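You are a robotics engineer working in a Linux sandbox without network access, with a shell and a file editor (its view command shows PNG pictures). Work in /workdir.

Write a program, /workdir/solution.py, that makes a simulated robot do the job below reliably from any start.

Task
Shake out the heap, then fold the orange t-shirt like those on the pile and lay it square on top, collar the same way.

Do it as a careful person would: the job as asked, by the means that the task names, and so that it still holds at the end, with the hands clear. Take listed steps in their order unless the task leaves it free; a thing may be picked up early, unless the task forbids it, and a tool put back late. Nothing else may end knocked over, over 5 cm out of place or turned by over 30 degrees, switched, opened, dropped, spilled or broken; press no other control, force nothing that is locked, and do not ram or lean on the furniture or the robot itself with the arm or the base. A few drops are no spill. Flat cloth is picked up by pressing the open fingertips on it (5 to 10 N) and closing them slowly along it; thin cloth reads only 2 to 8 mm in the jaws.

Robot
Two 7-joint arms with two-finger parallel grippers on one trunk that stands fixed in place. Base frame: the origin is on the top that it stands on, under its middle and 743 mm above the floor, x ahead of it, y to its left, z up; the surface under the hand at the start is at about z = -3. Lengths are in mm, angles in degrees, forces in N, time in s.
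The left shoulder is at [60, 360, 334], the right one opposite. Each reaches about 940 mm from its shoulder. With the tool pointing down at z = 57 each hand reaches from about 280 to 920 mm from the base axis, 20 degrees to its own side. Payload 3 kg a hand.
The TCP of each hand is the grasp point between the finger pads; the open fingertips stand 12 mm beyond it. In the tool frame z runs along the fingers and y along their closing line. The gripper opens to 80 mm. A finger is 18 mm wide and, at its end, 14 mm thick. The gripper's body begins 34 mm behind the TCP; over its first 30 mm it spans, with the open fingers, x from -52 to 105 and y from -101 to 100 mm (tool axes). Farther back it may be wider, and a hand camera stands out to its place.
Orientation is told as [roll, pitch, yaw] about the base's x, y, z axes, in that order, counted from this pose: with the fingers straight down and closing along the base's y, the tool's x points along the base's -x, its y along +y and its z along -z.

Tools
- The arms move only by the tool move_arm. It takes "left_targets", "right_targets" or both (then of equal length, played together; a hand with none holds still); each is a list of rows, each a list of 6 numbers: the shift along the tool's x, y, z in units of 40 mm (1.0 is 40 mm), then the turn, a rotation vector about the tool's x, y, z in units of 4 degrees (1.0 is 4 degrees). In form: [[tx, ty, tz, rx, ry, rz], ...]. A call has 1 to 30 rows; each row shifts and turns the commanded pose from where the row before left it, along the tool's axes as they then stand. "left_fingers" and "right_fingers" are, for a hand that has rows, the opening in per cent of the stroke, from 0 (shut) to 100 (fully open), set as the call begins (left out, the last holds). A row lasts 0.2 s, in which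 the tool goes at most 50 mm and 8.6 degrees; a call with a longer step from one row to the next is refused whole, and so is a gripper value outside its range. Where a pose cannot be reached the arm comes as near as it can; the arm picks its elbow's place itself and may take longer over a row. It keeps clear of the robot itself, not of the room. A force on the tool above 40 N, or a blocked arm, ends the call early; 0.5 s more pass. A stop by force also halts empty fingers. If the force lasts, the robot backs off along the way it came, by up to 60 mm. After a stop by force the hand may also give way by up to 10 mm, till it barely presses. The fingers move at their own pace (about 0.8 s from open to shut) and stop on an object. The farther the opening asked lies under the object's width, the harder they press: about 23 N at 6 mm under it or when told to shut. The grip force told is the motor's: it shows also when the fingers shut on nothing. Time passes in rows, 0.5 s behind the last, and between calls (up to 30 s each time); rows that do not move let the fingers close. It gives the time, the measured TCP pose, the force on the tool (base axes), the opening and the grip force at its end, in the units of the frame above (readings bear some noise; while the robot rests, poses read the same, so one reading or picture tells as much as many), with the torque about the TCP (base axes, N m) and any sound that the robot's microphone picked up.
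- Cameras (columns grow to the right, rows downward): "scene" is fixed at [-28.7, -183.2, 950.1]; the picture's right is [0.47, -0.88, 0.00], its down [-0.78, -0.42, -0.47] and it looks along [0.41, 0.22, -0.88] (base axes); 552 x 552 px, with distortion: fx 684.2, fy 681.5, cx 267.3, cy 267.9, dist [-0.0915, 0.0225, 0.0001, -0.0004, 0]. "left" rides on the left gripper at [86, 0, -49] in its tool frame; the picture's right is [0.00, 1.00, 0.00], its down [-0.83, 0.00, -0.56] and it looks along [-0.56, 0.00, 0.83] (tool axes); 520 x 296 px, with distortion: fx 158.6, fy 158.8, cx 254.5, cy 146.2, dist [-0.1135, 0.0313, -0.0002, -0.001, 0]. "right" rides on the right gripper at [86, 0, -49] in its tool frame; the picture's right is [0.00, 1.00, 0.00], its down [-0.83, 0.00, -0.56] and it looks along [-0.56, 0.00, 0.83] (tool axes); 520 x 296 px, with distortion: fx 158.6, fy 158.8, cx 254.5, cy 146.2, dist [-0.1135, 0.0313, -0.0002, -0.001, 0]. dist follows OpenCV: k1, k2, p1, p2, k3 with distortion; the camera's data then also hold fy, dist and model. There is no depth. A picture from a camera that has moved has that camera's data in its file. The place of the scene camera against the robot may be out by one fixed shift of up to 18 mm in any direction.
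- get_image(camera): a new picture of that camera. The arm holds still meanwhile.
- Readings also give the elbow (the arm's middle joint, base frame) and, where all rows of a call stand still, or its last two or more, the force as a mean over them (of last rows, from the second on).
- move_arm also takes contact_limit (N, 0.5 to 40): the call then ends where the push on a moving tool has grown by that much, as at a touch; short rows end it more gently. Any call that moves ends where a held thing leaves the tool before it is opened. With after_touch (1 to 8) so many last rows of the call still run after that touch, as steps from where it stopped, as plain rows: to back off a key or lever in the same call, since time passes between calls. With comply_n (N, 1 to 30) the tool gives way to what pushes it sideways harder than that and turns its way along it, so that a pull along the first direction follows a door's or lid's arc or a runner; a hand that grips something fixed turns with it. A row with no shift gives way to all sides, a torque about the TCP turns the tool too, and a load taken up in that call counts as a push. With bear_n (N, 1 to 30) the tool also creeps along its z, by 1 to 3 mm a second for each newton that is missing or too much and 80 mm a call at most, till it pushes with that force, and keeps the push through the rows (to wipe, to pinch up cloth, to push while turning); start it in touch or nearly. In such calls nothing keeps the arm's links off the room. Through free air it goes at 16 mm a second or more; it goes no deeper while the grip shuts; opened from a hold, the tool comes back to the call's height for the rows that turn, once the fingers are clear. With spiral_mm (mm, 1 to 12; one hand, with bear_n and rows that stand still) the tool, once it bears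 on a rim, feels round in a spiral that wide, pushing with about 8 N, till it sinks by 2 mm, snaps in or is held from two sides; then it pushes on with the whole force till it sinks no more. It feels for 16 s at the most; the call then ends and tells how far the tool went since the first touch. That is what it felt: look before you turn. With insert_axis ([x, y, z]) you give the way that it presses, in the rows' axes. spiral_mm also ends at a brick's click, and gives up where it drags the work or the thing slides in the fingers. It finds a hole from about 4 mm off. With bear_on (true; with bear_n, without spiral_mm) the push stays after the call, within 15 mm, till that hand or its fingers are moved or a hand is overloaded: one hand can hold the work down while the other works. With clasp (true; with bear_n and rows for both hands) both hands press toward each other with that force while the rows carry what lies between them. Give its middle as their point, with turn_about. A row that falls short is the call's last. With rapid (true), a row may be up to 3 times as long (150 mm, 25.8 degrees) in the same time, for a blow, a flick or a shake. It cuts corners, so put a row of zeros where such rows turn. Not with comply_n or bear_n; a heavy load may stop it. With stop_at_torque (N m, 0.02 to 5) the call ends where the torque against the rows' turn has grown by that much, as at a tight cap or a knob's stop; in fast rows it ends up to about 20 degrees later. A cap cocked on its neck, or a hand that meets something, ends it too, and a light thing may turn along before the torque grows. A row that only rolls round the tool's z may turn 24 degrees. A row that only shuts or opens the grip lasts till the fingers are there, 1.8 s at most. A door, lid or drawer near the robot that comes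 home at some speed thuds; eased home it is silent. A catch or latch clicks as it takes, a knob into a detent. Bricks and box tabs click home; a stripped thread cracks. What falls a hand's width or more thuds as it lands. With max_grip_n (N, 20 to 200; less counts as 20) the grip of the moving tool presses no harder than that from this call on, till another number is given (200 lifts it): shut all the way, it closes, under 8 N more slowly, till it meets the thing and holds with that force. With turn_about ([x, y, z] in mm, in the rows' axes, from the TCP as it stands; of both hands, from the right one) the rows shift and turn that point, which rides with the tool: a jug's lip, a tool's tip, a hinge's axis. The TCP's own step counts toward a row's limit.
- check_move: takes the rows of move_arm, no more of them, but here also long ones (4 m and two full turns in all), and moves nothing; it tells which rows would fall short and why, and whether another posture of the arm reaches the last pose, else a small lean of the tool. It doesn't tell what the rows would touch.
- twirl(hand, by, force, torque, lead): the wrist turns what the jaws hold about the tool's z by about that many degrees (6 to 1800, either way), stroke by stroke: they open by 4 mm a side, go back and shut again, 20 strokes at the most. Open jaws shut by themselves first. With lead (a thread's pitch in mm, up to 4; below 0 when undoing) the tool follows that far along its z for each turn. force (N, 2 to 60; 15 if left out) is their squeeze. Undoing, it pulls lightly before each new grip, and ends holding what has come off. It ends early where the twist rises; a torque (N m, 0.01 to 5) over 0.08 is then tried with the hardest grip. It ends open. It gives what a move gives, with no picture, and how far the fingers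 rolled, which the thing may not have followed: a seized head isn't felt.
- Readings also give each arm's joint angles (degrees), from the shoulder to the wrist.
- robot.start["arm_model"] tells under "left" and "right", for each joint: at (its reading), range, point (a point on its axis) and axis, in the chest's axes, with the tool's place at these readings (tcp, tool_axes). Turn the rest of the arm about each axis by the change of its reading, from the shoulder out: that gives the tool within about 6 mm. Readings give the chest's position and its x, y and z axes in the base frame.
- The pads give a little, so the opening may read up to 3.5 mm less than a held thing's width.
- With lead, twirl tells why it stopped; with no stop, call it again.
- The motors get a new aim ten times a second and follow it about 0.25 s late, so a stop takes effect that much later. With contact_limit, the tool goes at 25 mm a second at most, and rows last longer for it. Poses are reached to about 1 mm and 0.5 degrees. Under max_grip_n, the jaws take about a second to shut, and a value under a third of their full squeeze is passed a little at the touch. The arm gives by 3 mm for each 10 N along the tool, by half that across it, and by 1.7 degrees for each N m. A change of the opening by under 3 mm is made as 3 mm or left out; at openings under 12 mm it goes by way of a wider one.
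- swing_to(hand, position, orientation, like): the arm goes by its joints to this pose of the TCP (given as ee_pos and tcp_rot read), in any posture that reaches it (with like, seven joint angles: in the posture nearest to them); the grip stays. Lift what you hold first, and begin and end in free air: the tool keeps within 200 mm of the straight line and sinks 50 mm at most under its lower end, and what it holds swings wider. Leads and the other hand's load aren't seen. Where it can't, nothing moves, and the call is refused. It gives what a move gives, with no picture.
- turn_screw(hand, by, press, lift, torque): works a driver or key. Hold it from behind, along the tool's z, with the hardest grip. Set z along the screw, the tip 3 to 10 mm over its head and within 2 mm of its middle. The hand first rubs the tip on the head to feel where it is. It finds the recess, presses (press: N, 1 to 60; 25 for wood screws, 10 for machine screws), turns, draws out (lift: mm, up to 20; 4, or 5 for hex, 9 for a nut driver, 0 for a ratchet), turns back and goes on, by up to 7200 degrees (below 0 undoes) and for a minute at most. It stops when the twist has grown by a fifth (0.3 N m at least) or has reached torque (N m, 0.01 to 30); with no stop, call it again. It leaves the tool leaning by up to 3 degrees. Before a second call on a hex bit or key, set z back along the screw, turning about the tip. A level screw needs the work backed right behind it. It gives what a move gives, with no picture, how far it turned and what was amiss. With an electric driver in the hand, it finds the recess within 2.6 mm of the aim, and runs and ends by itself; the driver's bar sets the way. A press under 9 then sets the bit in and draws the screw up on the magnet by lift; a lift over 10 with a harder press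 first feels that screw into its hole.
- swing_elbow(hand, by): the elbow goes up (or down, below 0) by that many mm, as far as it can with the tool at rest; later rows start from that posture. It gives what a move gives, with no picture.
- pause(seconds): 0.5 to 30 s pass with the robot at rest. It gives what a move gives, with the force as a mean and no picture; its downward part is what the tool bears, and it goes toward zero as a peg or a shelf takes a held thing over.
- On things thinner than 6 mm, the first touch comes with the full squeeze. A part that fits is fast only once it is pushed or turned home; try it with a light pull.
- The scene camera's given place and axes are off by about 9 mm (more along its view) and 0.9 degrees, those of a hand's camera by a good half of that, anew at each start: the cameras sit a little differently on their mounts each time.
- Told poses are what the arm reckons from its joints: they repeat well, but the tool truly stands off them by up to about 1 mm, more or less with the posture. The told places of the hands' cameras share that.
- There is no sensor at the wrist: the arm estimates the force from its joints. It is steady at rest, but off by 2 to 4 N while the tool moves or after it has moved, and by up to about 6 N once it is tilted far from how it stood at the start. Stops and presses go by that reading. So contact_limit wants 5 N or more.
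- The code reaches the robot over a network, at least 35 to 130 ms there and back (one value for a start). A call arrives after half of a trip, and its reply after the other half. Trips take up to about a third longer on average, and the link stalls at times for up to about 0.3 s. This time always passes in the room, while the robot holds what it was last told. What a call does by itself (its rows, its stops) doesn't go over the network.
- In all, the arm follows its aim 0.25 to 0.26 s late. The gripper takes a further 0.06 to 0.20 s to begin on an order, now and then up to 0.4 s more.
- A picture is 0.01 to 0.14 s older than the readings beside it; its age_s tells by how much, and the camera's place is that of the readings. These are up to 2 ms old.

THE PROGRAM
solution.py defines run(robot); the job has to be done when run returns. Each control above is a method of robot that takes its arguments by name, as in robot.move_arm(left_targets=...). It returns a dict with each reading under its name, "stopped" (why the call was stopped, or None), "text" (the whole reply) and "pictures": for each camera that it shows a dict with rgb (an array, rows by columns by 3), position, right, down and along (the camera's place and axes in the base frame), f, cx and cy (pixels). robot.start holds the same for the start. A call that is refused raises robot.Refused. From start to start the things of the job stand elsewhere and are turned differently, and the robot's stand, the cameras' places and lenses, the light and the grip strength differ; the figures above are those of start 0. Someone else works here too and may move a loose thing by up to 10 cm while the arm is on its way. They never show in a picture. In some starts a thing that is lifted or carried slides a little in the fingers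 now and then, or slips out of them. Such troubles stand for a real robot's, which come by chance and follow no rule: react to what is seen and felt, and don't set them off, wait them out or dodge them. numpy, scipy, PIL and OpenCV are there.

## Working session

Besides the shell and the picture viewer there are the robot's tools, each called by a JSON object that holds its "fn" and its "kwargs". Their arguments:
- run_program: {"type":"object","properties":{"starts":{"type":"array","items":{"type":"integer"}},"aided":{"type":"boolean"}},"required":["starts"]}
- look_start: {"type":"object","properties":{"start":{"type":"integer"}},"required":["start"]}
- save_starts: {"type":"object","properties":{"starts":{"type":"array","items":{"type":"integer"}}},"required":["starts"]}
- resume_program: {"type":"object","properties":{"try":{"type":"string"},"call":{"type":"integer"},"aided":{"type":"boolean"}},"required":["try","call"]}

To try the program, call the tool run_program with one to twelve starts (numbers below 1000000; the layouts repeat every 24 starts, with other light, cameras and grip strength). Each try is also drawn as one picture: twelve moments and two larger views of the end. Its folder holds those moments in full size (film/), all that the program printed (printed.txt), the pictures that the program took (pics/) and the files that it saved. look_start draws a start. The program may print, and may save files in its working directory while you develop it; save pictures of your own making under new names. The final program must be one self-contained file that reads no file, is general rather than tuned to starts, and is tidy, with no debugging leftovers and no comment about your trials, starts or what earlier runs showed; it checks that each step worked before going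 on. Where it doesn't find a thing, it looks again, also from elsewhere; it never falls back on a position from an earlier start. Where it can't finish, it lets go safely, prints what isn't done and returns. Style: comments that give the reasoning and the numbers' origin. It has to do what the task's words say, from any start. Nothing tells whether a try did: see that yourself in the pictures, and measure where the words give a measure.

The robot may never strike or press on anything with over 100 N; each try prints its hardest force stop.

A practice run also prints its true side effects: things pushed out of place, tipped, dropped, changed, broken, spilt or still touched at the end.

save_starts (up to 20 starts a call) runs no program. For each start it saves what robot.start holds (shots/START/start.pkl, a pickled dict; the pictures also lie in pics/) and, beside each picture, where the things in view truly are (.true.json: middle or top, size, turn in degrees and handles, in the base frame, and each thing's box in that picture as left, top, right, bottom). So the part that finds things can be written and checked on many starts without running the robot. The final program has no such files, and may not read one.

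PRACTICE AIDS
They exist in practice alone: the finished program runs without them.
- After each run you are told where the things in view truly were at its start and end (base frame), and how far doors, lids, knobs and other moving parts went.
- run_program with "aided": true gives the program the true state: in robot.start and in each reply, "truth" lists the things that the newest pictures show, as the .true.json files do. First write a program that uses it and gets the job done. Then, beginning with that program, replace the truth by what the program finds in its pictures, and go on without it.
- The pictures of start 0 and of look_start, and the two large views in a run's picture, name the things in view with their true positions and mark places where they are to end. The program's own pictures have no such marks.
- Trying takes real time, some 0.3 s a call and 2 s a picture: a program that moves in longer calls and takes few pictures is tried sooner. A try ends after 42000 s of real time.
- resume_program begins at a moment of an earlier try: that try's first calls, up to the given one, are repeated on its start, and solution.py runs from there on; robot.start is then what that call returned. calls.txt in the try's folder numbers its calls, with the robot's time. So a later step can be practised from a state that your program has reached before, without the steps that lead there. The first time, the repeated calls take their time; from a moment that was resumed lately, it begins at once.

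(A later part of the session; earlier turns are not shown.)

```bash
cd /workdir && cat dev/t37.py; cat dev/show.py; for s in 361 357; do echo "== $s"; grep -E "FOLD|SEE|SLID|READY|FLAT|CHECK|FAIL" runs/043_start$s/log.txt | cut -c1-200 | tail -32; done
```

```text
import sys,time; sys.path.insert(0,'/workdir/dev')
from show import *
import sol; sol.AGREE=float(os.environ.get('A',.35)); sol.FALL=float(os.environ.get('F',70))
ims=[];names=[]; size=int(os.environ.get('S',200))
for a in sys.argv[2:]:
    s,k=a.split(':')
    d=loadlook(f'runs/{sys.argv[1]}_start{s}/look{int(k):02d}.pkl'); V=d['V']; P=d['pile']; t=d['truth']['shirt']; q=np.array(t['corners'])[:,:2]
    c=find_packet(V,d['table'],d['z'],P,q.mean(0)); print(a,round(DBG['bias']),end=' | ')
    g=Grid(P.to_local(q.mean(0))*(.6 if norm(q.mean(0)-P.origin)<250 else 1),190,380/size); xy=P.to_base(g.xy); h=c.grid.sample(DBG['height'],xy)
    hm=cv2.applyColorMap(np.uint8(np.clip(h/100,0,1)*255),cv2.COLORMAP_TURBO); hm[c.grid.sample(DBG['cloth']*1.,xy)<.5]//=4
    px=lambda p:np.int32(g.index(P.to_local(p))[:,::-1]*16)
    cv2.polylines(hm,[px(P.to_base(box(-122,122,-107,107)))],True,(90,90,90),1,cv2.LINE_AA,4)
    cv2.polylines(hm,[px(c.edge)],True,(255,255,255),1,cv2.LINE_AA,4)
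    for p in px(q): cv2.circle(hm,tuple((p//16).tolist()),2,(255,0,255),-1)
    ims.append(hm[::-1,::-1]); names.append(a)
tile(ims,6,'view/a.jpg',names)
# show.py out cols size dir[:looks]... : top-down maps of saved looks with mask, fit and truth
import sys,pickle,glob,os; sys.path.insert(0,'/workdir/dev')
from sol import *
from tile import tile
def loadlook(f):
    d=pickle.load(open(f,'rb')); V=[]
    for p,c in d['views']:
        cam=HandCamera.__new__(HandCamera); cam.__dict__.update(c); V.append(View(p,cam))
    d['V']=V; d['table']=Frame(*d['table']); d['pile']=Frame(*d['pile']); return d
def rgbmap(v,xy,z):
    o=[]
    for k in range(3):
        l=np.float32(v.picture['rgb'][...,k]); l[v.camera.blind]=np.nan; v.layers['t']=l; o.append(v.on_plane('t',xy,z))
    return np.stack(o,-1)
def topdown(d,g,z=None):
    V=sorted(d['V'],key=lambda v:norm(v.position[:2]-g.xy.mean((0,1))))
    im=None
    for v in V:
        m=rgbmap(v,g.xy,d['z']+4 if z is None else z); im=m if im is None else np.where(np.isnan(im),m,im)
    return np.ascontiguousarray(np.nan_to_num(im).astype(np.uint8)[...,::-1])
def draw(f,size=300,fit=True,reach=400):
    d=loadlook(f); c=find_cloth(d['V'],d['table'],d['z'],d['pile'])
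    g=Grid(c.middle if c else (400,0),reach,2*reach/size); im=topdown(d,g); txt=''
    def pl(p,col): cv2.polylines(im,[np.int32(g.index(p)[:,::-1]*16)],True,col,1,cv2.LINE_AA,4)
    if c and fit:
        for p in c.edge[::2]: cv2.circle(im,tuple(np.int32(g.index(p)[::-1].round()).tolist()),0,(0,0,0),-1)
        if c.area>80000:
            lie=fit_lie(c); pl(lie.place(FLAT.edge),(255,255,0)); txt=' m%.0f'%lie.misfit(c)
        txt+=' a%.0f p%d'%(c.area/1000,c.shows_print())
    t=d['truth'].get('shirt')
    if t:
        for p,col in zip(t['own_corners']+[t['neck']],[(255,0,0),(255,0,0),(0,255,0),(0,255,0),(255,0,255)]): cv2.circle(im,tuple(np.int32(g.index(p[:2])[::-1].round()).tolist()),2,col,-1)
    return im[::-1,::-1],f.split('start')[-1].replace('/look',':')[:-4]+txt
if __name__=='__main__':
    fs=[]
    for a in sys.argv[4:]:
        dd,_,ks=a.partition(':'); al=sorted(glob.glob(dd+'/look*.pkl'))
        fs+=eval('al[%s]'%ks) if ':' in ks else [al[int(k)-(int(k)>0)] for k in ks.split(',')] if ks else al
    r=[draw(f,int(sys.argv[3]),not os.environ.get('NOFIT'),int(os.environ.get('REACH',400))) for f in fs]
    tile([x[0] for x in r],int(sys.argv[2]),sys.argv[1],[x[1] for x in r])
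== 361
[1667s] SLID (array([-35.6, -42.2]), -13.986744773984185)
[1676s] SEE (array([ 3.2, -0.6]), -0.4196780828125952) flaw 11.138318576324824
[1676s] FOLD [ 551.8    4.8 -151.5] -74.24287255457408 fingl@0=-74 pilel@4=18 jointR@0=23
[1686s] READY 14 ['left', 'right'] piler@6=-4 arms@6=12 jointL@6=24
[1776s] SLID (array([  9.6, -56.3]), 6.846025198519072)
[1785s] SEE (array([-0.4, -0.9]), -0.10105538287965032) flaw 14.315126434176257
[1785s] FOLD [ 516.3   50.6 -144.7] 6.545887607095495 fingl@0=7 pilel@4=20 jointR@0=22
[1789s] READY 20 ['right', 'left'] fingl@0=7 pilel@4=17 jointR@0=22
[1938s] SEE (array([-4.7, -2.8]), -0.738001979550944) flaw 26.86205582193878
[1949s] READY -52 ['right', 'left'] pilel@1=12 jointR@0=21 arms@0=26
[2140s] SLID (array([ 173.8, -240.2]), 79.01653764883673)
[2147s] SEE (array([-7.6, 12.9]), -9.390377741279707) flaw 20.315148718648466
[2151s] SEE (array([-0.1,  0. ]), 0.10421818998017329) flaw 20.072646965746642
[2151s] FOLD [248.  167.2 -75.8] -19.216798782348633 arms@1=-38 pilel@5=6 jointR@0=11
[2159s] READY -2 ['right', 'left'] pilel@4=12 jointL@0=22 jointR@0=22
[2313s] SLID (array([145.6, 240.9]), -38.25971856475178)
[2319s] SEE (array([ 0.8, -2.2]), 0.2639917730257082) flaw 11.727335341640277
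[2319s] FOLD [ 515.    85.5 -113.7] 7.8176727294921875 arms@0=8 fingr@0=12 piler@6=16
[2349s] READY 12 ['right', 'left'] pilel@0=12 jointR@6=23 nearr@4=45
[2447s] SLID (array([-10.6,   4.9]), -0.7799669784429852)
[2453s] SEE (array([ 0.2, -1.4]), 0.19216593312887653) flaw 11.026104190022384
[2453s] FOLD [522.4  93.5 245.7] 11.84356689453125 arms@0=12 fingr@0=18 pilel@6=20
[2484s] READY 14 ['right', 'left'] pilel@1=12 jointR@6=22 nearr@0=45
[2577s] SLID (array([-4.9, 23.9]), -2.68584591915328)
[2583s] SEE (array([-1.7,  0.2]), -0.25728938592646955) flaw 13.127456068443667
[2583s] FOLD [547.2  89.6 242.7] 14.84755814350612 pilel@6=15 arms@0=16 fingr@0=18
[2617s] READY 13 ['right', 'left'] pilel@3=12 jointR@0=22 nearr@6=45
[2704s] SLID (array([  5.1, -12.6]), 1.6413265533276444)
[2711s] SEE (array([-0.1, -0.6]), 0.0979504656950212) flaw 13.704049308739062
[2711s] FOLD [ 533.2   91.2 -115.5] 12.682174682617188 arms@0=13 fingr@0=17 pilel@6=19
[2758s] READY 12 ['right', 'left'] pilel@6=12 jointR@6=22 nearr@0=45
[2833s] SLID (array([-1.7,  8.7]), -1.3173910943162355)
== 357
[2203s] FLAT False flaw 15.84767774590995 [-118.4   23.3]
[2208s] SEE (array([-1.6,  3.3]), -0.9995542009489213) flaw 17.909134521235043
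[2208s] FOLD [473.4 159.6 253.1] 22.454144689434884 jointR@3=22 nearr@3=23 jointL@1=24
[2212s] READY 22 ['left', 'right'] jointR@3=22 nearr@3=23 jointL@1=24
[2338s] SEE (array([ 1.3, -6.9]), 2.2281194439405567) flaw 11.537139560645528
[2339s] FOLD [466.4 160.4 255.3] -80.35980901745509 fingl@0=-80 jointR@6=22 nearr@6=39
[2346s] READY 22 ['right', 'left'] jointR@0=23 nearr@0=48 pilel@6=74
[2447s] SLID (array([ 34.3, -73.1]), 5.58109409991107)
[2452s] SEE (array([1.4, 1.8]), 0.10148413257778088) flaw 13.385452359370353
[2452s] FOLD [388.6 144.  -99. ] 8.056750249402343 fingl@0=8 jointR@5=26 nearr@6=40
[2457s] READY 26 ['right', 'left'] fingl@0=8 jointR@5=26 nearr@6=43
[2586s] SEE (array([-2.5, -6.6]), 0.16273100496636062) flaw 13.77129878635833
[2590s] SEE (array([-0.8,  0.8]), -0.09463188273832657) flaw 14.603279711902024
[2590s] FOLD [383.3 148.2 -98.9] -22.88400650024414 arms@6=-46 jointL@5=23 nearl@4=33
[2598s] READY 21 ['right', 'left'] jointR@5=22 nearr@3=49 pilel@0=95
[2702s] SLID (array([  9.7, 149. ]), -13.303884746867539)
[2709s] SEE (array([-4.8, -2.8]), -0.0674648052361988) flaw 14.874565543726547
[2709s] FOLD [528.2 121.  247.7] 25.98608130330271 pilel@6=26 farr@6=29 jointR@6=29
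[2736s] READY 27 ['right', 'left'] jointR@0=28 nearr@0=56 fingl@0=143
[2786s] SLID (array([ 1.8, -1.1]), 0.7461907255459437)
[2792s] SEE (array([1. , 0.5]), -0.1501964311681263) flaw 15.188845290275223
[2792s] FOLD [ 526.6  118.6 -111.7] 28.741445861022612 pilel@6=29 arms@0=30 farr@6=36
[2819s] READY 27 ['right', 'left'] jointR@6=29 nearr@6=56 arms@6=142
[2870s] SLID (array([3.6, 2.8]), -0.20302447377912358)
[2875s] SEE (array([0.2, 0.6]), 0.04639719159686706) flaw 14.952536234833916
[2875s] FOLD [528.4 113.8 248.2] 29.938507080078125 arms@0=30 pilel@6=33 farr@6=34
[2902s] READY 27 ['right', 'left'] jointR@6=28 nearr@6=55 arms@0=143
[2967s] SLID (array([-3.9, -2.1]), -0.5305997606677693)
[2973s] SEE (array([1.4, 0.2]), 0.01552085731339048) flaw 15.566938315902716
[2973s] FOLD [ 527.5  116.7 -112.4] 27.07552007583115 pilel@6=27 arms@0=31 farr@6=32
[2998s] READY 28 ['right', 'left'] jointR@0=27 nearr@0=55 arms@6=143
[3058s] SLID (array([ 1.8, -1.1]), 0.7461907255459437)
```

```bash
cd /workdir && sed -n '/2709s\] FOLD/,/2786s/p' runs/043_start357/log.txt | cut -c1-220 | head -30; cat src/20_arms.py | sed -n 1,175p
```

```text
[2709s] FOLD [528.2 121.  247.7] 25.98608130330271 pilel@6=26 farr@6=29 jointR@6=29
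[2709s] eased 0 [] ['left', 'right'] [0. 0. 0.] pilel@6=26 farr@6=29 jointR@6=29
[2712s] swing right [ 465.4 -345.9  117.4  157.7  -13.    -4.5] 582.7 [-8.0, 5.0, 7.8, 148.1, 13.5, 37.9, -168.8] None
[2714s] swing left [400. 480. 400.   0.   0.   0.] 585.0 [-18.8, -36.1, -0.6, 142.8, -0.2, 73.3, -19.0] None
[2714s] SWING left [ 244.5 -270.8  117.4  -22.3  -13.     4.5] it found no way there; nothing moved
[2716s] swing left [504.9  36.5 430.    0.1  20.1  -0.2] 587.4 [24.8, 9.2, 7.7, 90.6, 9.8, 97.0, 32.6] None
[2716s] SWING left [ 244.5 -270.8  117.4  -22.3  -13.     4.5] it found no way there; nothing moved
[2717s] swing left [593.7 226.7 430.   22.1  20.1  -0.2] 589.0 [3.3, 9.4, 7.2, 90.3, 9.7, 97.3, 32.5] None
[2717s] SWING left [ 244.5 -270.8  117.4  -22.3  -13.     4.5] it found no way there; nothing moved
[2717s] eased -4 [] ['left', 'right'] [4.8 7.3 4.6] pilel@6=25 arms@0=38 farr@6=45
[2719s] swing left [400. 480. 400.   0.   0.   0.] 591.5 [-18.7, -36.0, -0.7, 142.6, -0.3, 73.5, -19.3] None
[2720s] swing right [ 432.2 -334.6  117.4  157.6  -17.9   -4.5] 592.4 [-7.9, 2.5, 8.4, 151.0, 15.9, 42.4, -169.7] None
[2720s] SWING left [ 277.6 -282.1  117.4  -27.1   -5.7    4.5] it found no way there; nothing moved
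[2720s] swing right [ 465.7 -345.6  117.4  157.7  -12.8   -4.4] 593.3 [-8.1, 5.1, 7.8, 147.9, 13.4, 38.2, -168.7] None
[2720s] SWING left [ 277.6 -282.1  117.4  -27.1   -5.7    4.5] it found no way there; nothing moved
[2723s] swing left [ 50. 150. 480. -87.   0.   0.] 597.2 [89.9, -63.2, 1.5, 144.9, 1.4, 98.5, 3.8] None
[2724s] swing right [ 432.2 -334.6  117.4  157.6  -17.9   -4.5] 598.2 [-7.9, 2.7, 8.5, 150.9, 15.8, 42.4, -169.6] None
[2724s] SWING left [ 277.6 -282.1  117.4  -27.1   -5.7    4.5] it found no way there; nothing moved
[2725s] eased -54 [] ['right', 'left'] [31.8 42.6 31.4] arms@0=-32 jointR@1=0 nearr@1=14
[2726s] eased -78 [] ['right', 'left'] [30.4 32.7 38.1] arms@0=-27 farl@1=31 jointL@1=31
[2729s] eased 0 [] ['right', 'left'] [0. 0. 0.] jointR@0=28 nearr@0=52 fingl@0=143
[2733s] swing left [ 503.    56.   115.4 -112.5    0.     0. ] 604.8 [33.4, 18.6, 1.1, 130.0, -0.6, 31.4, -77.4] None
[2736s] swing right [ 380.  -241.   115.4   67.5    0.     0. ] 608.4 [18.0, -6.2, 2.6, 166.7, 0.5, 19.6, -47.5] None
[2736s] READY 27 ['right', 'left'] jointR@0=28 nearr@0=56 fingl@0=143
[2737s] t=610.2 stroke>press 6 80   r:[379.9, -240.2, 31.2, 67.6, 0.1, 0.0] F[-0.2, 1.4, 1.4] w80.0 J[ 20  14   0 163] l:[502.6, 56.6, 30.7, -112.8, 0.0, -0.1] F[0.5, -0.6, -0.9] w80.0 J[ 33  30   1 128]
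[2758s] t=614.3 press>touch 27 None {'contact_limit': 6} stopped in row 17 (left hand): the force on the tool changed by as much as was asked; the  r:[380.0, -240.2, 9.5, 67.6, 0.1, 0.0] F[0.1, 1.0, 3.2] w80.0 J[ 20  19 
[2766s] t=615.5 press>touch 13 None {'contact_limit': 6} stopped in row 3 (right hand): the force on the tool changed by as much as was asked; the  r:[379.9, -240.3, 9.4, 67.6, 0.1, 0.0] F[-0.4, 0.4, 4.0] w80.0 J[ 20  19
[2779s] t=617.5 slide>stroke 7 None   r:[382.7, -244.7, 9.1, 67.9, -0.2, 0.1] F[-0.9, 2.4, 4.6] w80.0 J[ 18  20   0 162] l:[502.7, 54.3, 9.4, -111.8, 0.1, 0.0] F[0.4, 0.6, 1.9] w80.0 J[ 33  33   1 126]
[2786s] t=619.0 stroke>rise 5 None   r:[382.5, -244.9, 149.0, 67.8, -0.2, 0.1] F[0.2, 0.7, 0.6] w80.0 J[ 15 -13   4 166] l:[502.2, 54.5, 149.4, -111.8, 0.1, 0.0] F[-0.6, -0.6, -1.7] w80.0 J[ 31  14   3 129]
# ---------------------------------------------------------------- the arms' shape and reach

# A pose is [x, y, z, yaw, pitch, roll] of the TCP. At yaw 0 the fingers close along y and the
# camera is on the -x side; a positive pitch leans the hand away from its camera. A way is an
# array of poses, and "ways" holds one for each hand that moves.
SHOULDER = {hand: np.array([60.0, 360 * SIDE[hand], 334]) for hand in HANDS}
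UPPER_ARM, FOREARM, WRIST_OFFSET, HAND_LENGTH = 327, 393, 88, 207     # from the arm model
WRIST_SPAN = (225, 716)           # shoulder to wrist, with the elbow at the ends of its range
JOINT_RANGE = 164                 # of the first and the last joint, either way from its middle
FINGERTIP = 12                    # beyond the TCP
STROKE = 80
EDGE_TILT = 4.5                   # sets one open fingertip lower by the cloth's thickness
UP = np.array([0, 0, 1.0])

# Balls [x, y, z, radius] that cover a hand (tool frame) and the mast between the arms, and balls
# [share of the link, offset along the joint's axis, radius] for the arm's links. They are fitted
# to where check_move says that the arms meet, and agree with it to about 20 mm.
HAND_BALLS = np.array([[0, 0, -5, 25], [0, -75, -65, 31], [0, 75, -65, 31], [70, 0, -60, 32],
                       [0, -45, -135, 38], [0, 45, -135, 38], [0, 0, -220, 48]], float)
MAST_BALLS = np.array([[0, 0, 25, 45], [30, 0, 100, 22], [-25, 0, 100, 22], [-80, 0, 100, 22]]
                      + [[-0.2 * (z - 110), 0, z, 20] for z in range(170, 900, 50)], float)
FOREARM_BALLS = ((0, -100, 42), (0, 100, 42), (0.25, -60, 45), (0.25, 60, 45), (0.6, 0, 55))
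UPPER_ARM_BALLS = ((0, -90, 52), (0, 90, 52), (0.5, 0, 55), (1, -60, 78), (1, 60, 78))
HAND_CORNERS = np.array([[*xy, -34] for xy in [*box(-32, 32, -100, 100), (105, 0), (-52, 0)]])


def pose(xy, z, yaw, pitch=0, roll=0):
    xy = np.asarray(xy, float)
    return np.stack(np.broadcast_arrays(xy[..., 0], xy[..., 1], z, yaw, pitch, roll), -1)


def raised(poses, by):
    return poses + np.array([0, 0, by, 0, 0, 0])


def part(ways, poses):
    return {hand: way[poses] for hand, way in ways.items()}


def along_way(way, marks):
    """The poses at fractional places in a way."""
    count = way.shape[-2]
    return np.transpose([np.interp(marks, range(count), own) for own in np.eye(count)]) @ way


def tool_axes(poses):
    turns = Rotation.from_euler("ZYX", poses.reshape(-1, 6)[:, 3:], degrees=True)
    return (turns.as_matrix() * [-1, 1, -1]).reshape(poses.shape[:-1] + (3, 3))


def bearing(hand, poses):
    return angle_of(poses[..., :2] - SHOULDER[hand][:2])


def wrist_turn(hand, poses, wrist):
    """How far the last joint stands from the middle of its range, which is at -45."""
    upright = poses[..., 3] - bearing(hand, wrist) + 45 * SIDE[hand]
    to_wrist = angle_of(np.einsum("...i,...ij->...j", wrist - poses[..., :3], tool_axes(poses)))
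    return upright + wrap(to_wrist + 45 * SIDE[hand] - upright)


def unwound(hand, way):
    """The way with whole turns taken off its yaw, so that it begins in the wrist's range."""
    way = np.array(way, float, ndmin=2)
    first = way[..., :1, :]
    way[..., 3] -= 360 * np.round(wrist_turn(hand, first, elbow_and_wrist(hand, first)[1]) / 360)
    return way


def turned_round(way):
    """The same grips with the camera on the hand's other side."""
    return way * [1, 1, 1, 1, -1, -1] + [0, 0, 0, 180, 0, 0]


def leaned(hand, way):
    """The way with the hand leant where upright it would barely reach."""
    height = way[..., 2] + HAND_LENGTH - SHOULDER[hand][2]
    near = np.sqrt(np.maximum((WRIST_SPAN[0] + 22) ** 2 - np.maximum(height, 0) ** 2, 0))
    far = np.sqrt(np.maximum((WRIST_SPAN[1] - 25) ** 2 - height ** 2, 0))
    outward = heading(way[..., 3] - bearing(hand, way))       # how pitch and roll move the wrist
    # The camera and the hand's body keep off the table, and a pinch needs both fingertips down.
    roll = np.interp(way[..., 2], (20, 25, 60), (EDGE_TILT, 16, 28))
    way = way.copy()
    for axis, limits in enumerate(((-14, 25), (-roll, roll))):
        radius = (norm(way[..., :2] - SHOULDER[hand][:2]) - WRIST_OFFSET
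                  + HAND_LENGTH * (np.radians(way[..., 4:]) * outward).sum(-1))
        lean = np.degrees((np.clip(radius, near, far) - radius) / HAND_LENGTH)
        way[..., 4 + axis] = np.clip(
            way[..., 4 + axis] + lean * outward[..., axis] / np.maximum(outward[..., axis] ** 2, 0.3), *limits)
    return way


def through_gap(hand, way):
    """The way with the wrist kept before the mast, where the hand goes past it on the other arm's side."""
    back = (70, -150 * SIDE[hand]) - way[:, :2]
    x, y = (np.minimum(norm(back) / HAND_LENGTH, 0.9)[:, None] * heading(angle_of(back) - way[:, 3])).T
    lean = np.degrees([np.arctan2(x, np.sqrt(1 - x * x - y * y)), -np.arcsin(y)])
    return np.where(back[:, :1] > 0, pose(way[:, :2], way[:, 2], way[:, 3], *lean), leaned(hand, way))


def elbow_and_wrist(hand, poses):
    """Where they stand with the elbow up."""
    along_tool, shoulder = tool_axes(poses)[..., 2], SHOULDER[hand]
    flange = poses[..., :3] - HAND_LENGTH * along_tool
    back = unit((shoulder - flange) * [1, 1, 0]) + 0.3 * UP       # roughly along the forearm
    wrist = flange + WRIST_OFFSET * unit(back - along_tool * (back * along_tool).sum(-1, keepdims=True))
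    span, out = norm(wrist - shoulder)[..., None], unit(wrist - shoulder)
    foot = (span ** 2 + UPPER_ARM ** 2 - FOREARM ** 2) / (2 * span)
    rise = np.sqrt(np.maximum(UPPER_ARM ** 2 - foot ** 2, 0))
    return shoulder + foot * out + rise * unit(UP - out * out[..., 2:]), wrist


def arm_shape(hand, poses):
    """Balls that cover the arm, and how far it is from its joints' ends."""
    axes, shoulder = tool_axes(poses), SHOULDER[hand]
    elbow, wrist = elbow_and_wrist(hand, poses)
    balls = [(poses[..., :3] + axes @ ball[:3], ball[3]) for ball in HAND_BALLS]
    wrist_axis = unit(np.cross(axes[..., 2], wrist - poses[..., :3]))
    elbow_axis = unit(np.cross(UP, wrist - shoulder))
    balls += [(wrist + share * (elbow - wrist) + aside * wrist_axis, r) for share, aside, r in FOREARM_BALLS]
    balls += [(elbow + share * (shoulder - elbow) + aside * elbow_axis, r) for share, aside, r in UPPER_ARM_BALLS]
    balls.append((np.broadcast_to(shoulder - 230 * UP, elbow.shape), 105))
    turn = np.maximum(abs(wrist_turn(hand, poses, wrist)), abs(bearing(hand, wrist)))
    # A hand that is low has to come down past the shoulder's height, where the span is least.
    least_span = norm(np.maximum(wrist - shoulder, [-np.inf, -np.inf, 0]))
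    slack = np.min([least_span - WRIST_SPAN[0], WRIST_SPAN[1] - norm(wrist - shoulder),
                    norm((wrist - shoulder)[..., :2]) - 80,         # over the shoulder, the arm would spin
                    4 * (JOINT_RANGE - 3 - turn)], axis=0)          # a degree counts as 4 mm
    return (np.stack([b[0] for b in balls], -2), np.array([b[1] for b in balls])), slack


def gap(first, second):
    """The least distance between two sets of balls."""
    a, b = np.float32(first[0]), np.float32(second[0])
    squares = (a * a).sum(-1)[..., None] + (b * b).sum(-1)[..., None, :] - 2 * a @ np.swapaxes(b, -1, -2)
    return (np.sqrt(np.abs(squares)) - np.float32(first[1][:, None] + second[1])).min((-1, -2))


def own_clearances(shape, slack):
    """How far one arm keeps from its joints' ends, the mast and its own shoulder."""
    at, radii = shape
    return [slack, gap(shape, (MAST_BALLS[:, :3], MAST_BALLS[:, 3])),
            gap((at[..., :7, :], radii[:7]), (at[..., -4:, :], radii[-4:]))]


def clearances(ways):
    """All clearances of the arms, pose by pose; a hand that has no way is parked."""
    left, right = (arm_shape(hand, ways.get(hand, PARKED[hand][None])) for hand in HANDS)
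    return own_clearances(*left) + own_clearances(*right) + [gap(left[0], right[0])]


def least(rooms):
    """The least of several clearances all along a way."""
    return functools.reduce(np.minimum, rooms).min(-1)


def underside(poses):
    """The lowest corners of a hand's body and camera."""
    return poses[..., None, :3] + HAND_CORNERS @ np.swapaxes(tool_axes(poses), -1, -2)


def tip_depth(poses, opening):
    """How far the lowest corner of the fingertips is below the TCP."""
    return abs(tool_axes(poses)[..., 2, :]) @ (9, opening / 2 + 14, FINGERTIP)


def posture(hand, goal):
    """The joint angles for a pose with the elbow up and the wrist not wound round."""
    elbow, wrist = elbow_and_wrist(hand, goal)
    toward, side = bearing(hand, wrist), SIDE[hand]
    upper, fore, tool = (np.degrees(np.arctan2(link[:2] @ heading(toward), link[2]))
                         for link in (elbow - SHOULDER[hand], wrist - elbow, -tool_axes(goal)[:, 2]))
    upper, fore = upper - 14.6, fore % 360 + 12.1       # the elbow joint lies off both links' axes
    return np.array([-side * toward, upper, 0, fore - upper, 0, 180 + tool - fore,
                     side * wrist_turn(hand, goal, wrist) - 45]).tolist()
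```

```bash
cd /workdir && sed -n 176,340p src/20_arms.py; sed -n '/2319s\] FOLD/,/2349s\] READY/p' runs/043_start361/log.txt | cut -c1-170 | head -12
```

```text
# ---------------------------------------------------------------- moving

PARKED = {hand: pose((400, 480 * SIDE[hand]), 400, 0) for hand in HANDS}
IN_GAP = {hand: pose((50, 150 * SIDE[hand]), 480, -87 * SIDE[hand]) for hand in HANDS}
ROW_TIME = 0.2
BRISK, CALM, GENTLE, CREEP = 235, 150, 80, 8      # speeds in mm/s
EMPTY_JAWS = 0.35                 # a single ply of the cloth reads twice this


def swung_aside(hand, at):
    """A pose a little higher and farther round the shoulder, away from the other arm."""
    shoulder, turn = SHOULDER[hand][:2], 22 * SIDE[hand]
    return pose(Frame(shoulder, turn).to_base(at[:2] - shoulder), max(at[2], 180), at[3] + turn, *at[4:])


def swing_costs(hand, stops):
    """The costs of a hand's swings between its stops, as [from, to, the other hand's stop].

    The robot's own way round an obstacle grazes it, so swings that pass near anything are dear.
    """
    own, shoulder = stops[hand], SHOULDER[hand][:2]
    polar = np.column_stack([norm(own[:, :2] - shoulder), bearing(hand, own), own[:, 2:]])
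    ways = polar[:, None, None] + np.linspace(0, 1, 16)[:, None] * (polar - polar[:, None])[:, :, None]
    ways[..., :2] = shoulder + ways[..., :1] * heading(ways[..., 1])
    shape, slack = arm_shape(hand, ways[:, :, None])
    _, from_mast, _ = own_clearances(shape, slack)
    room = np.minimum(gap(shape, arm_shape(OTHER[hand], stops[OTHER[hand]][:, None])[0]), from_mast + 30)
    lengths = norm(np.diff(ways, axis=2)).sum(-1, keepdims=True)
    return np.minimum(lengths / 20, 1) + (lengths + 1) / 1000 * (1 + (np.maximum(70 - room, 0) / 12) ** 4).mean(-1)


class Arms:
    """Both arms, moved through poses in the base frame."""

    def __init__(self, robot):
        self.robot, self.reading = robot, robot.start

    def pose(self, hand):
        return unwound(hand, [*self.reading[hand + "_ee_pos"], *self.reading[hand + "_tcp_rot"][::-1]])[0]

    def force(self, hand):
        return np.array(self.reading[hand + "_contact_force"])

    def opening(self, hand):
        return self.reading[hand + "_gripper_width"]

    def rows(self, hand, way):
        """The tool's own steps that lead from where it is through these poses."""
        way = np.vstack([self.pose(hand), way])
        axes = tool_axes(way)
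        shifts = np.einsum("nij,ni->nj", axes[:-1], np.diff(way[:, :3], axis=0))
        turns = Rotation.from_matrix(np.swapaxes(axes[:-1], 1, 2) @ axes[1:]).as_rotvec(degrees=True)
        return np.hstack([shifts / 40, turns / 4]).round(5).tolist()

    def play(self, rows, opening=None, **options):
        """Run rows. Gives the reason of a stop, if contact_limit asks for one."""
        call = {hand + "_targets": steps for hand, steps in rows.items()}
        if opening is not None:
            call.update({hand + "_fingers": 100 * opening / STROKE for hand in rows})
        try:
            self.reading = self.robot.move_arm(**call, **options)
        except self.robot.Refused as refusal:
            raise Trouble(f"a move was refused: {refusal}")
        if self.reading["stopped"] and "contact_limit" not in options:
            raise Trouble(self.reading["stopped"])
        return self.reading["stopped"]

    def stay(self, hands, opening=None, **options):
        """Come to rest, or let the fingers go to an opening."""
        self.play({hand: [[0] * 6] for hand in hands}, opening, **options)

    def in_steps(self, ways, speeds=None):
        """A pose for each row, going straight from pose to pose; without speeds, 30 at most."""
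        ways = {hand: np.vstack([self.pose(hand), way]) for hand, way in ways.items()}
        for way in ways.values():
            way[0, 3] = way[1, 3] + wrap(way[0, 3] - way[1, 3])
        legs = np.array([np.diff(way, axis=0) for way in ways.values()])
        # A row may turn by a degree for each 7.5 mm that it may go.
        lengths = np.maximum(norm(legs[..., :3]), 7.5 * norm(legs[..., 3:])).max(0) + 1e-6
        strides = lengths.sum() / (30 - len(lengths)) if speeds is None else ROW_TIME * np.asarray(speeds)
        marks = np.concatenate([leg + np.arange(1, n + 1) / n for leg, n in enumerate(np.ceil(lengths / strides))])
        return {hand: along_way(way, marks) for hand, way in ways.items()}

    def follow(self, ways, speeds=BRISK, opening=None, **options):
        """Go through the ways' poses, all hands in step, with a speed for each leg or for all."""
        ways, setbacks = self.in_steps(ways, speeds), 0
        while rows := {hand: self.rows(hand, way[:30]) for hand, way in ways.items() if len(way)}:
            if stop := self.play(rows, opening, **options):
                return stop
            off = np.max([norm(way[:30, :3] - self.pose(hand)[:3]) for hand, way in ways.items()], axis=0)
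            if off[-1] < 20:
                ways = part(ways, slice(30, None))
            elif (setbacks := setbacks + 1) > 3:
                raise Trouble("a hand fell short of its aim")
            else:
                log('SETBACK', self.reading.get('text', '').split('reach')[-1][:200])
                self.raise_elbows(ways)
                ways = self.in_steps(part(ways, slice(min(off.argmin() + 2, len(off) - 1), None)), np.min(speeds))

    def can_follow(self, ways):
        try:
            reply = self.robot.check_move(**{hand + "_targets": self.rows(hand, way)
                                             for hand, way in self.in_steps(ways).items()})
        except self.robot.Refused:
            return False
        return reply["text"].startswith("every row is in reach")

    def rise(self, hands, height):
        """Lift the hands straight to a height, or as near to it as they come."""
        with contextlib.suppress(Trouble):
            self.follow({hand: raised(self.pose(hand), max(height - self.pose(hand)[2], 0)) for hand in hands}, CALM)

    def touch(self, goals):
        """Lower each hand toward its pose till it barely presses on something."""
        while goals and (stop := self.follow(goals, CREEP, contact_limit=6)):
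            goals = {hand: goal for hand, goal in goals.items() if f"({OTHER[hand]} hand)" in stop}

    def swing(self, hand, goal):
        try:
            self.reading = self.robot.swing_to(hand=hand, position=goal[:3].tolist(), like=posture(hand, goal),
                                               orientation=wrap(goal[:2:-1]).tolist())
        except self.robot.Refused as refusal:
            log('SWING', hand, goal, refusal)
            return False
        log('swing', hand, goal, self.reading['t'], self.reading[hand + '_joint angles'], self.reading['stopped'])
        if self.reading["stopped"]:
            raise Trouble(self.reading["stopped"])
        return True

    def travel(self, goals):
        """Swing the empty hands to these poses, one at a time and well clear of each other."""
        stops = {}
        for hand in HANDS:
            ends = self.pose(hand), unwound(hand, goals.get(hand, PARKED[hand]))[0]
            stops[hand] = np.array([*ends, *(swung_aside(hand, end) for end in ends), PARKED[hand], IN_GAP[hand]])
        # A state is 6 times the left hand's stop plus the right one's: they go from 0 to 7.
        costs = (np.einsum("acb,bd->abcd", swing_costs("left", stops), np.eye(6))
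                 + np.einsum("bda,ac->abcd", swing_costs("right", stops), np.eye(6))).reshape(36, 36)
        state, refusals = 0, 0
        while state != 7:
            following = csgraph.dijkstra(costs.T.copy(), indices=7, return_predecessors=True)[1][state]
            hand, stop = ("left", following // 6) if following % 6 == state % 6 else ("right", following % 6)
            if norm(self.pose(hand) - stops[hand][stop]) < 5 or self.swing(hand, stops[hand][stop]):
                state = following
            elif (refusals := refusals + 1) > 2:
                raise Trouble("the arms are in each other's way")
            else:
                costs[state, following] = 0

    def raise_elbows(self, hands):
        """An elbow that has drifted to the side would drift on, and run into the mast or a joint's end."""
        for hand in hands:
            if self.reading[hand + "_elbow"][2] < elbow_and_wrist(hand, self.pose(hand))[0][2] - 4:
                log('ELBOW', hand, self.reading[hand + '_joint angles'], self.reading[hand + '_elbow'], elbow_and_wrist(hand, self.pose(hand))[0], self.pose(hand))
                with contextlib.suppress(self.robot.Refused):
                    self.reading = self.robot.swing_elbow(hand=hand, by=300)
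                log('elbow', self.reading['t'], self.reading[hand + '_joint angles'], self.reading[hand + '_elbow'], self.pose(hand), self.reading['stopped'])

[2319s] FOLD [ 515.    85.5 -113.7] 7.8176727294921875 arms@0=8 fingr@0=12 piler@6=16
[2319s] eased 0 [] ['left', 'right'] [0.6 3.7 0.8] fingr@0=12 arms@0=15 piler@6=16
[2323s] swing right [ 445.5 -367.5  125.   156.3  -13.    -4.5] 502.9 [3.5, 1.3, -6.8, 151.4, 14.5, 39.0, -171.5] None
[2325s] swing left [400. 480. 400.   0.   0.   0.] 505.3 [-18.7, -36.0, -0.6, 142.6, -0.4, 73.5, -19.1] None
[2325s] SWING left [ 220.6 -293.4  125.   -24.3   -9.3    4.5] it found no way there; nothing moved
[2326s] swing left [486.3   9.2 429.9  -0.2  20.2   0. ] 507.8 [21.1, 9.6, 15.3, 90.4, 9.4, 96.7, 36.4] None
[2327s] SWING left [ 220.6 -293.4  125.   -24.3   -9.3    4.5] it found no way there; nothing moved
[2328s] swing left [586.7 194.4 429.9  21.8  20.2   0. ] 510.0 [8.9, 9.4, 4.7, 90.4, 10.7, 96.9, 35.1] None
[2328s] SWING left [ 220.6 -293.4  125.   -24.3   -9.3    4.5] it found no way there; nothing moved
[2330s] eased -18 [] ['left', 'right'] [ 4.9 10.  15.4] fingr@0=12 piler@6=16 arms@0=20
[2332s] swing left [400. 480. 400.   0.   0.   0.] 513.7 [-18.7, -36.0, -0.6, 142.7, -0.2, 73.4, -19.0] None
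[2333s] swing right [ 412.2 -356.6  125.   156.3  -17.2   -4.5] 514.6 [3.8, -1.6, -6.5, 154.8, 15.5, 42.4, -171.2] None
```

```bash
cd /workdir && cat > dev/t37.py <<'E'
import sys,time; sys.path.insert(0,'/workdir/dev')
from show import *
from multiprocessing import Pool
size=int(os.environ.get('S',200))
def one(a):
    s,k=a.split(':'); al=sorted(glob.glob(f'runs/{sys.argv[1]}_start{s}/look*.pkl')); f=al[int(k)-(int(k)>0)]
    d=loadlook(f); V=d['V']; P=d['pile']; t=d['truth'].get('shirt'); q=np.array(t['corners'])[:,:2] if t else np.array([np.mean([v.position[:2] for v in V],0)])
    c=find_packet(V,d['table'],d['z'],P,q.mean(0))[0]
    g=Grid(P.to_local(q.mean(0))*(.6 if norm(q.mean(0)-P.origin)<250 else 1),180,360/size); xy=P.to_base(g.xy); h=c.grid.sample(DBG['height'],xy)
    hm=cv2.applyColorMap(np.uint8(np.clip(h/100,0,1)*255),cv2.COLORMAP_TURBO); hm[c.grid.sample(DBG['cloth']*1.,xy)<.5]//=4
    ms=[rgbmap(v,xy,h+DBG['bias']+d['z']) for v in V]; w=np.array([np.exp(-norm(xy-v.position[:2])/25)*np.isfinite(m[...,0]) for v,m in zip(V,ms)])[...,None]
    im=np.ascontiguousarray(np.uint8((np.nan_to_num(ms)*w).sum(0)/(w.sum(0)+1e-12))[...,::-1])
    px=lambda p:np.int32(g.index(P.to_local(p))[:,::-1]*16)
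    for m in (hm,im):
        cv2.polylines(m,[px(P.to_base(box(-122,122,-107,107)))],True,(90,90,90),1,cv2.LINE_AA,4)
        for p in px(q): cv2.circle(m,tuple((p//16).tolist()),2,(255,0,255),-1)
    cv2.polylines(hm,[px(c.edge)],True,(255,255,255),1,cv2.LINE_AA,4)
    return np.vstack([im[::-1,::-1],hm[::-1,::-1]]),s+':'+f[-6:-4]
r=Pool(2).map(one,sys.argv[2:])
n=int(os.environ.get('C',7)); ims=[np.ascontiguousarray(x[0]) for x in r]
for im,x in zip(ims,r): cv2.putText(im,x[1],(3,12),0,.4,(255,255,255),1)
while len(ims)%n and len(ims)>n: ims.append(ims[0]*0)
cv2.imwrite('view/a.jpg',np.vstack([np.hstack(ims[i:i+n]) for i in range(0,len(ims),n)]),[1,90])
E
export OMP_NUM_THREADS=1 OPENBLAS_NUM_THREADS=1; S=210 python3 dev/t37.py 043 341:-1 374:-1 351:-1 382:-1 347:-1 343:-1 360:-1 341:-6 374:-2 351:-6 382:-3 347:-8 343:-5 360:-2
```

```text
(no output)
```

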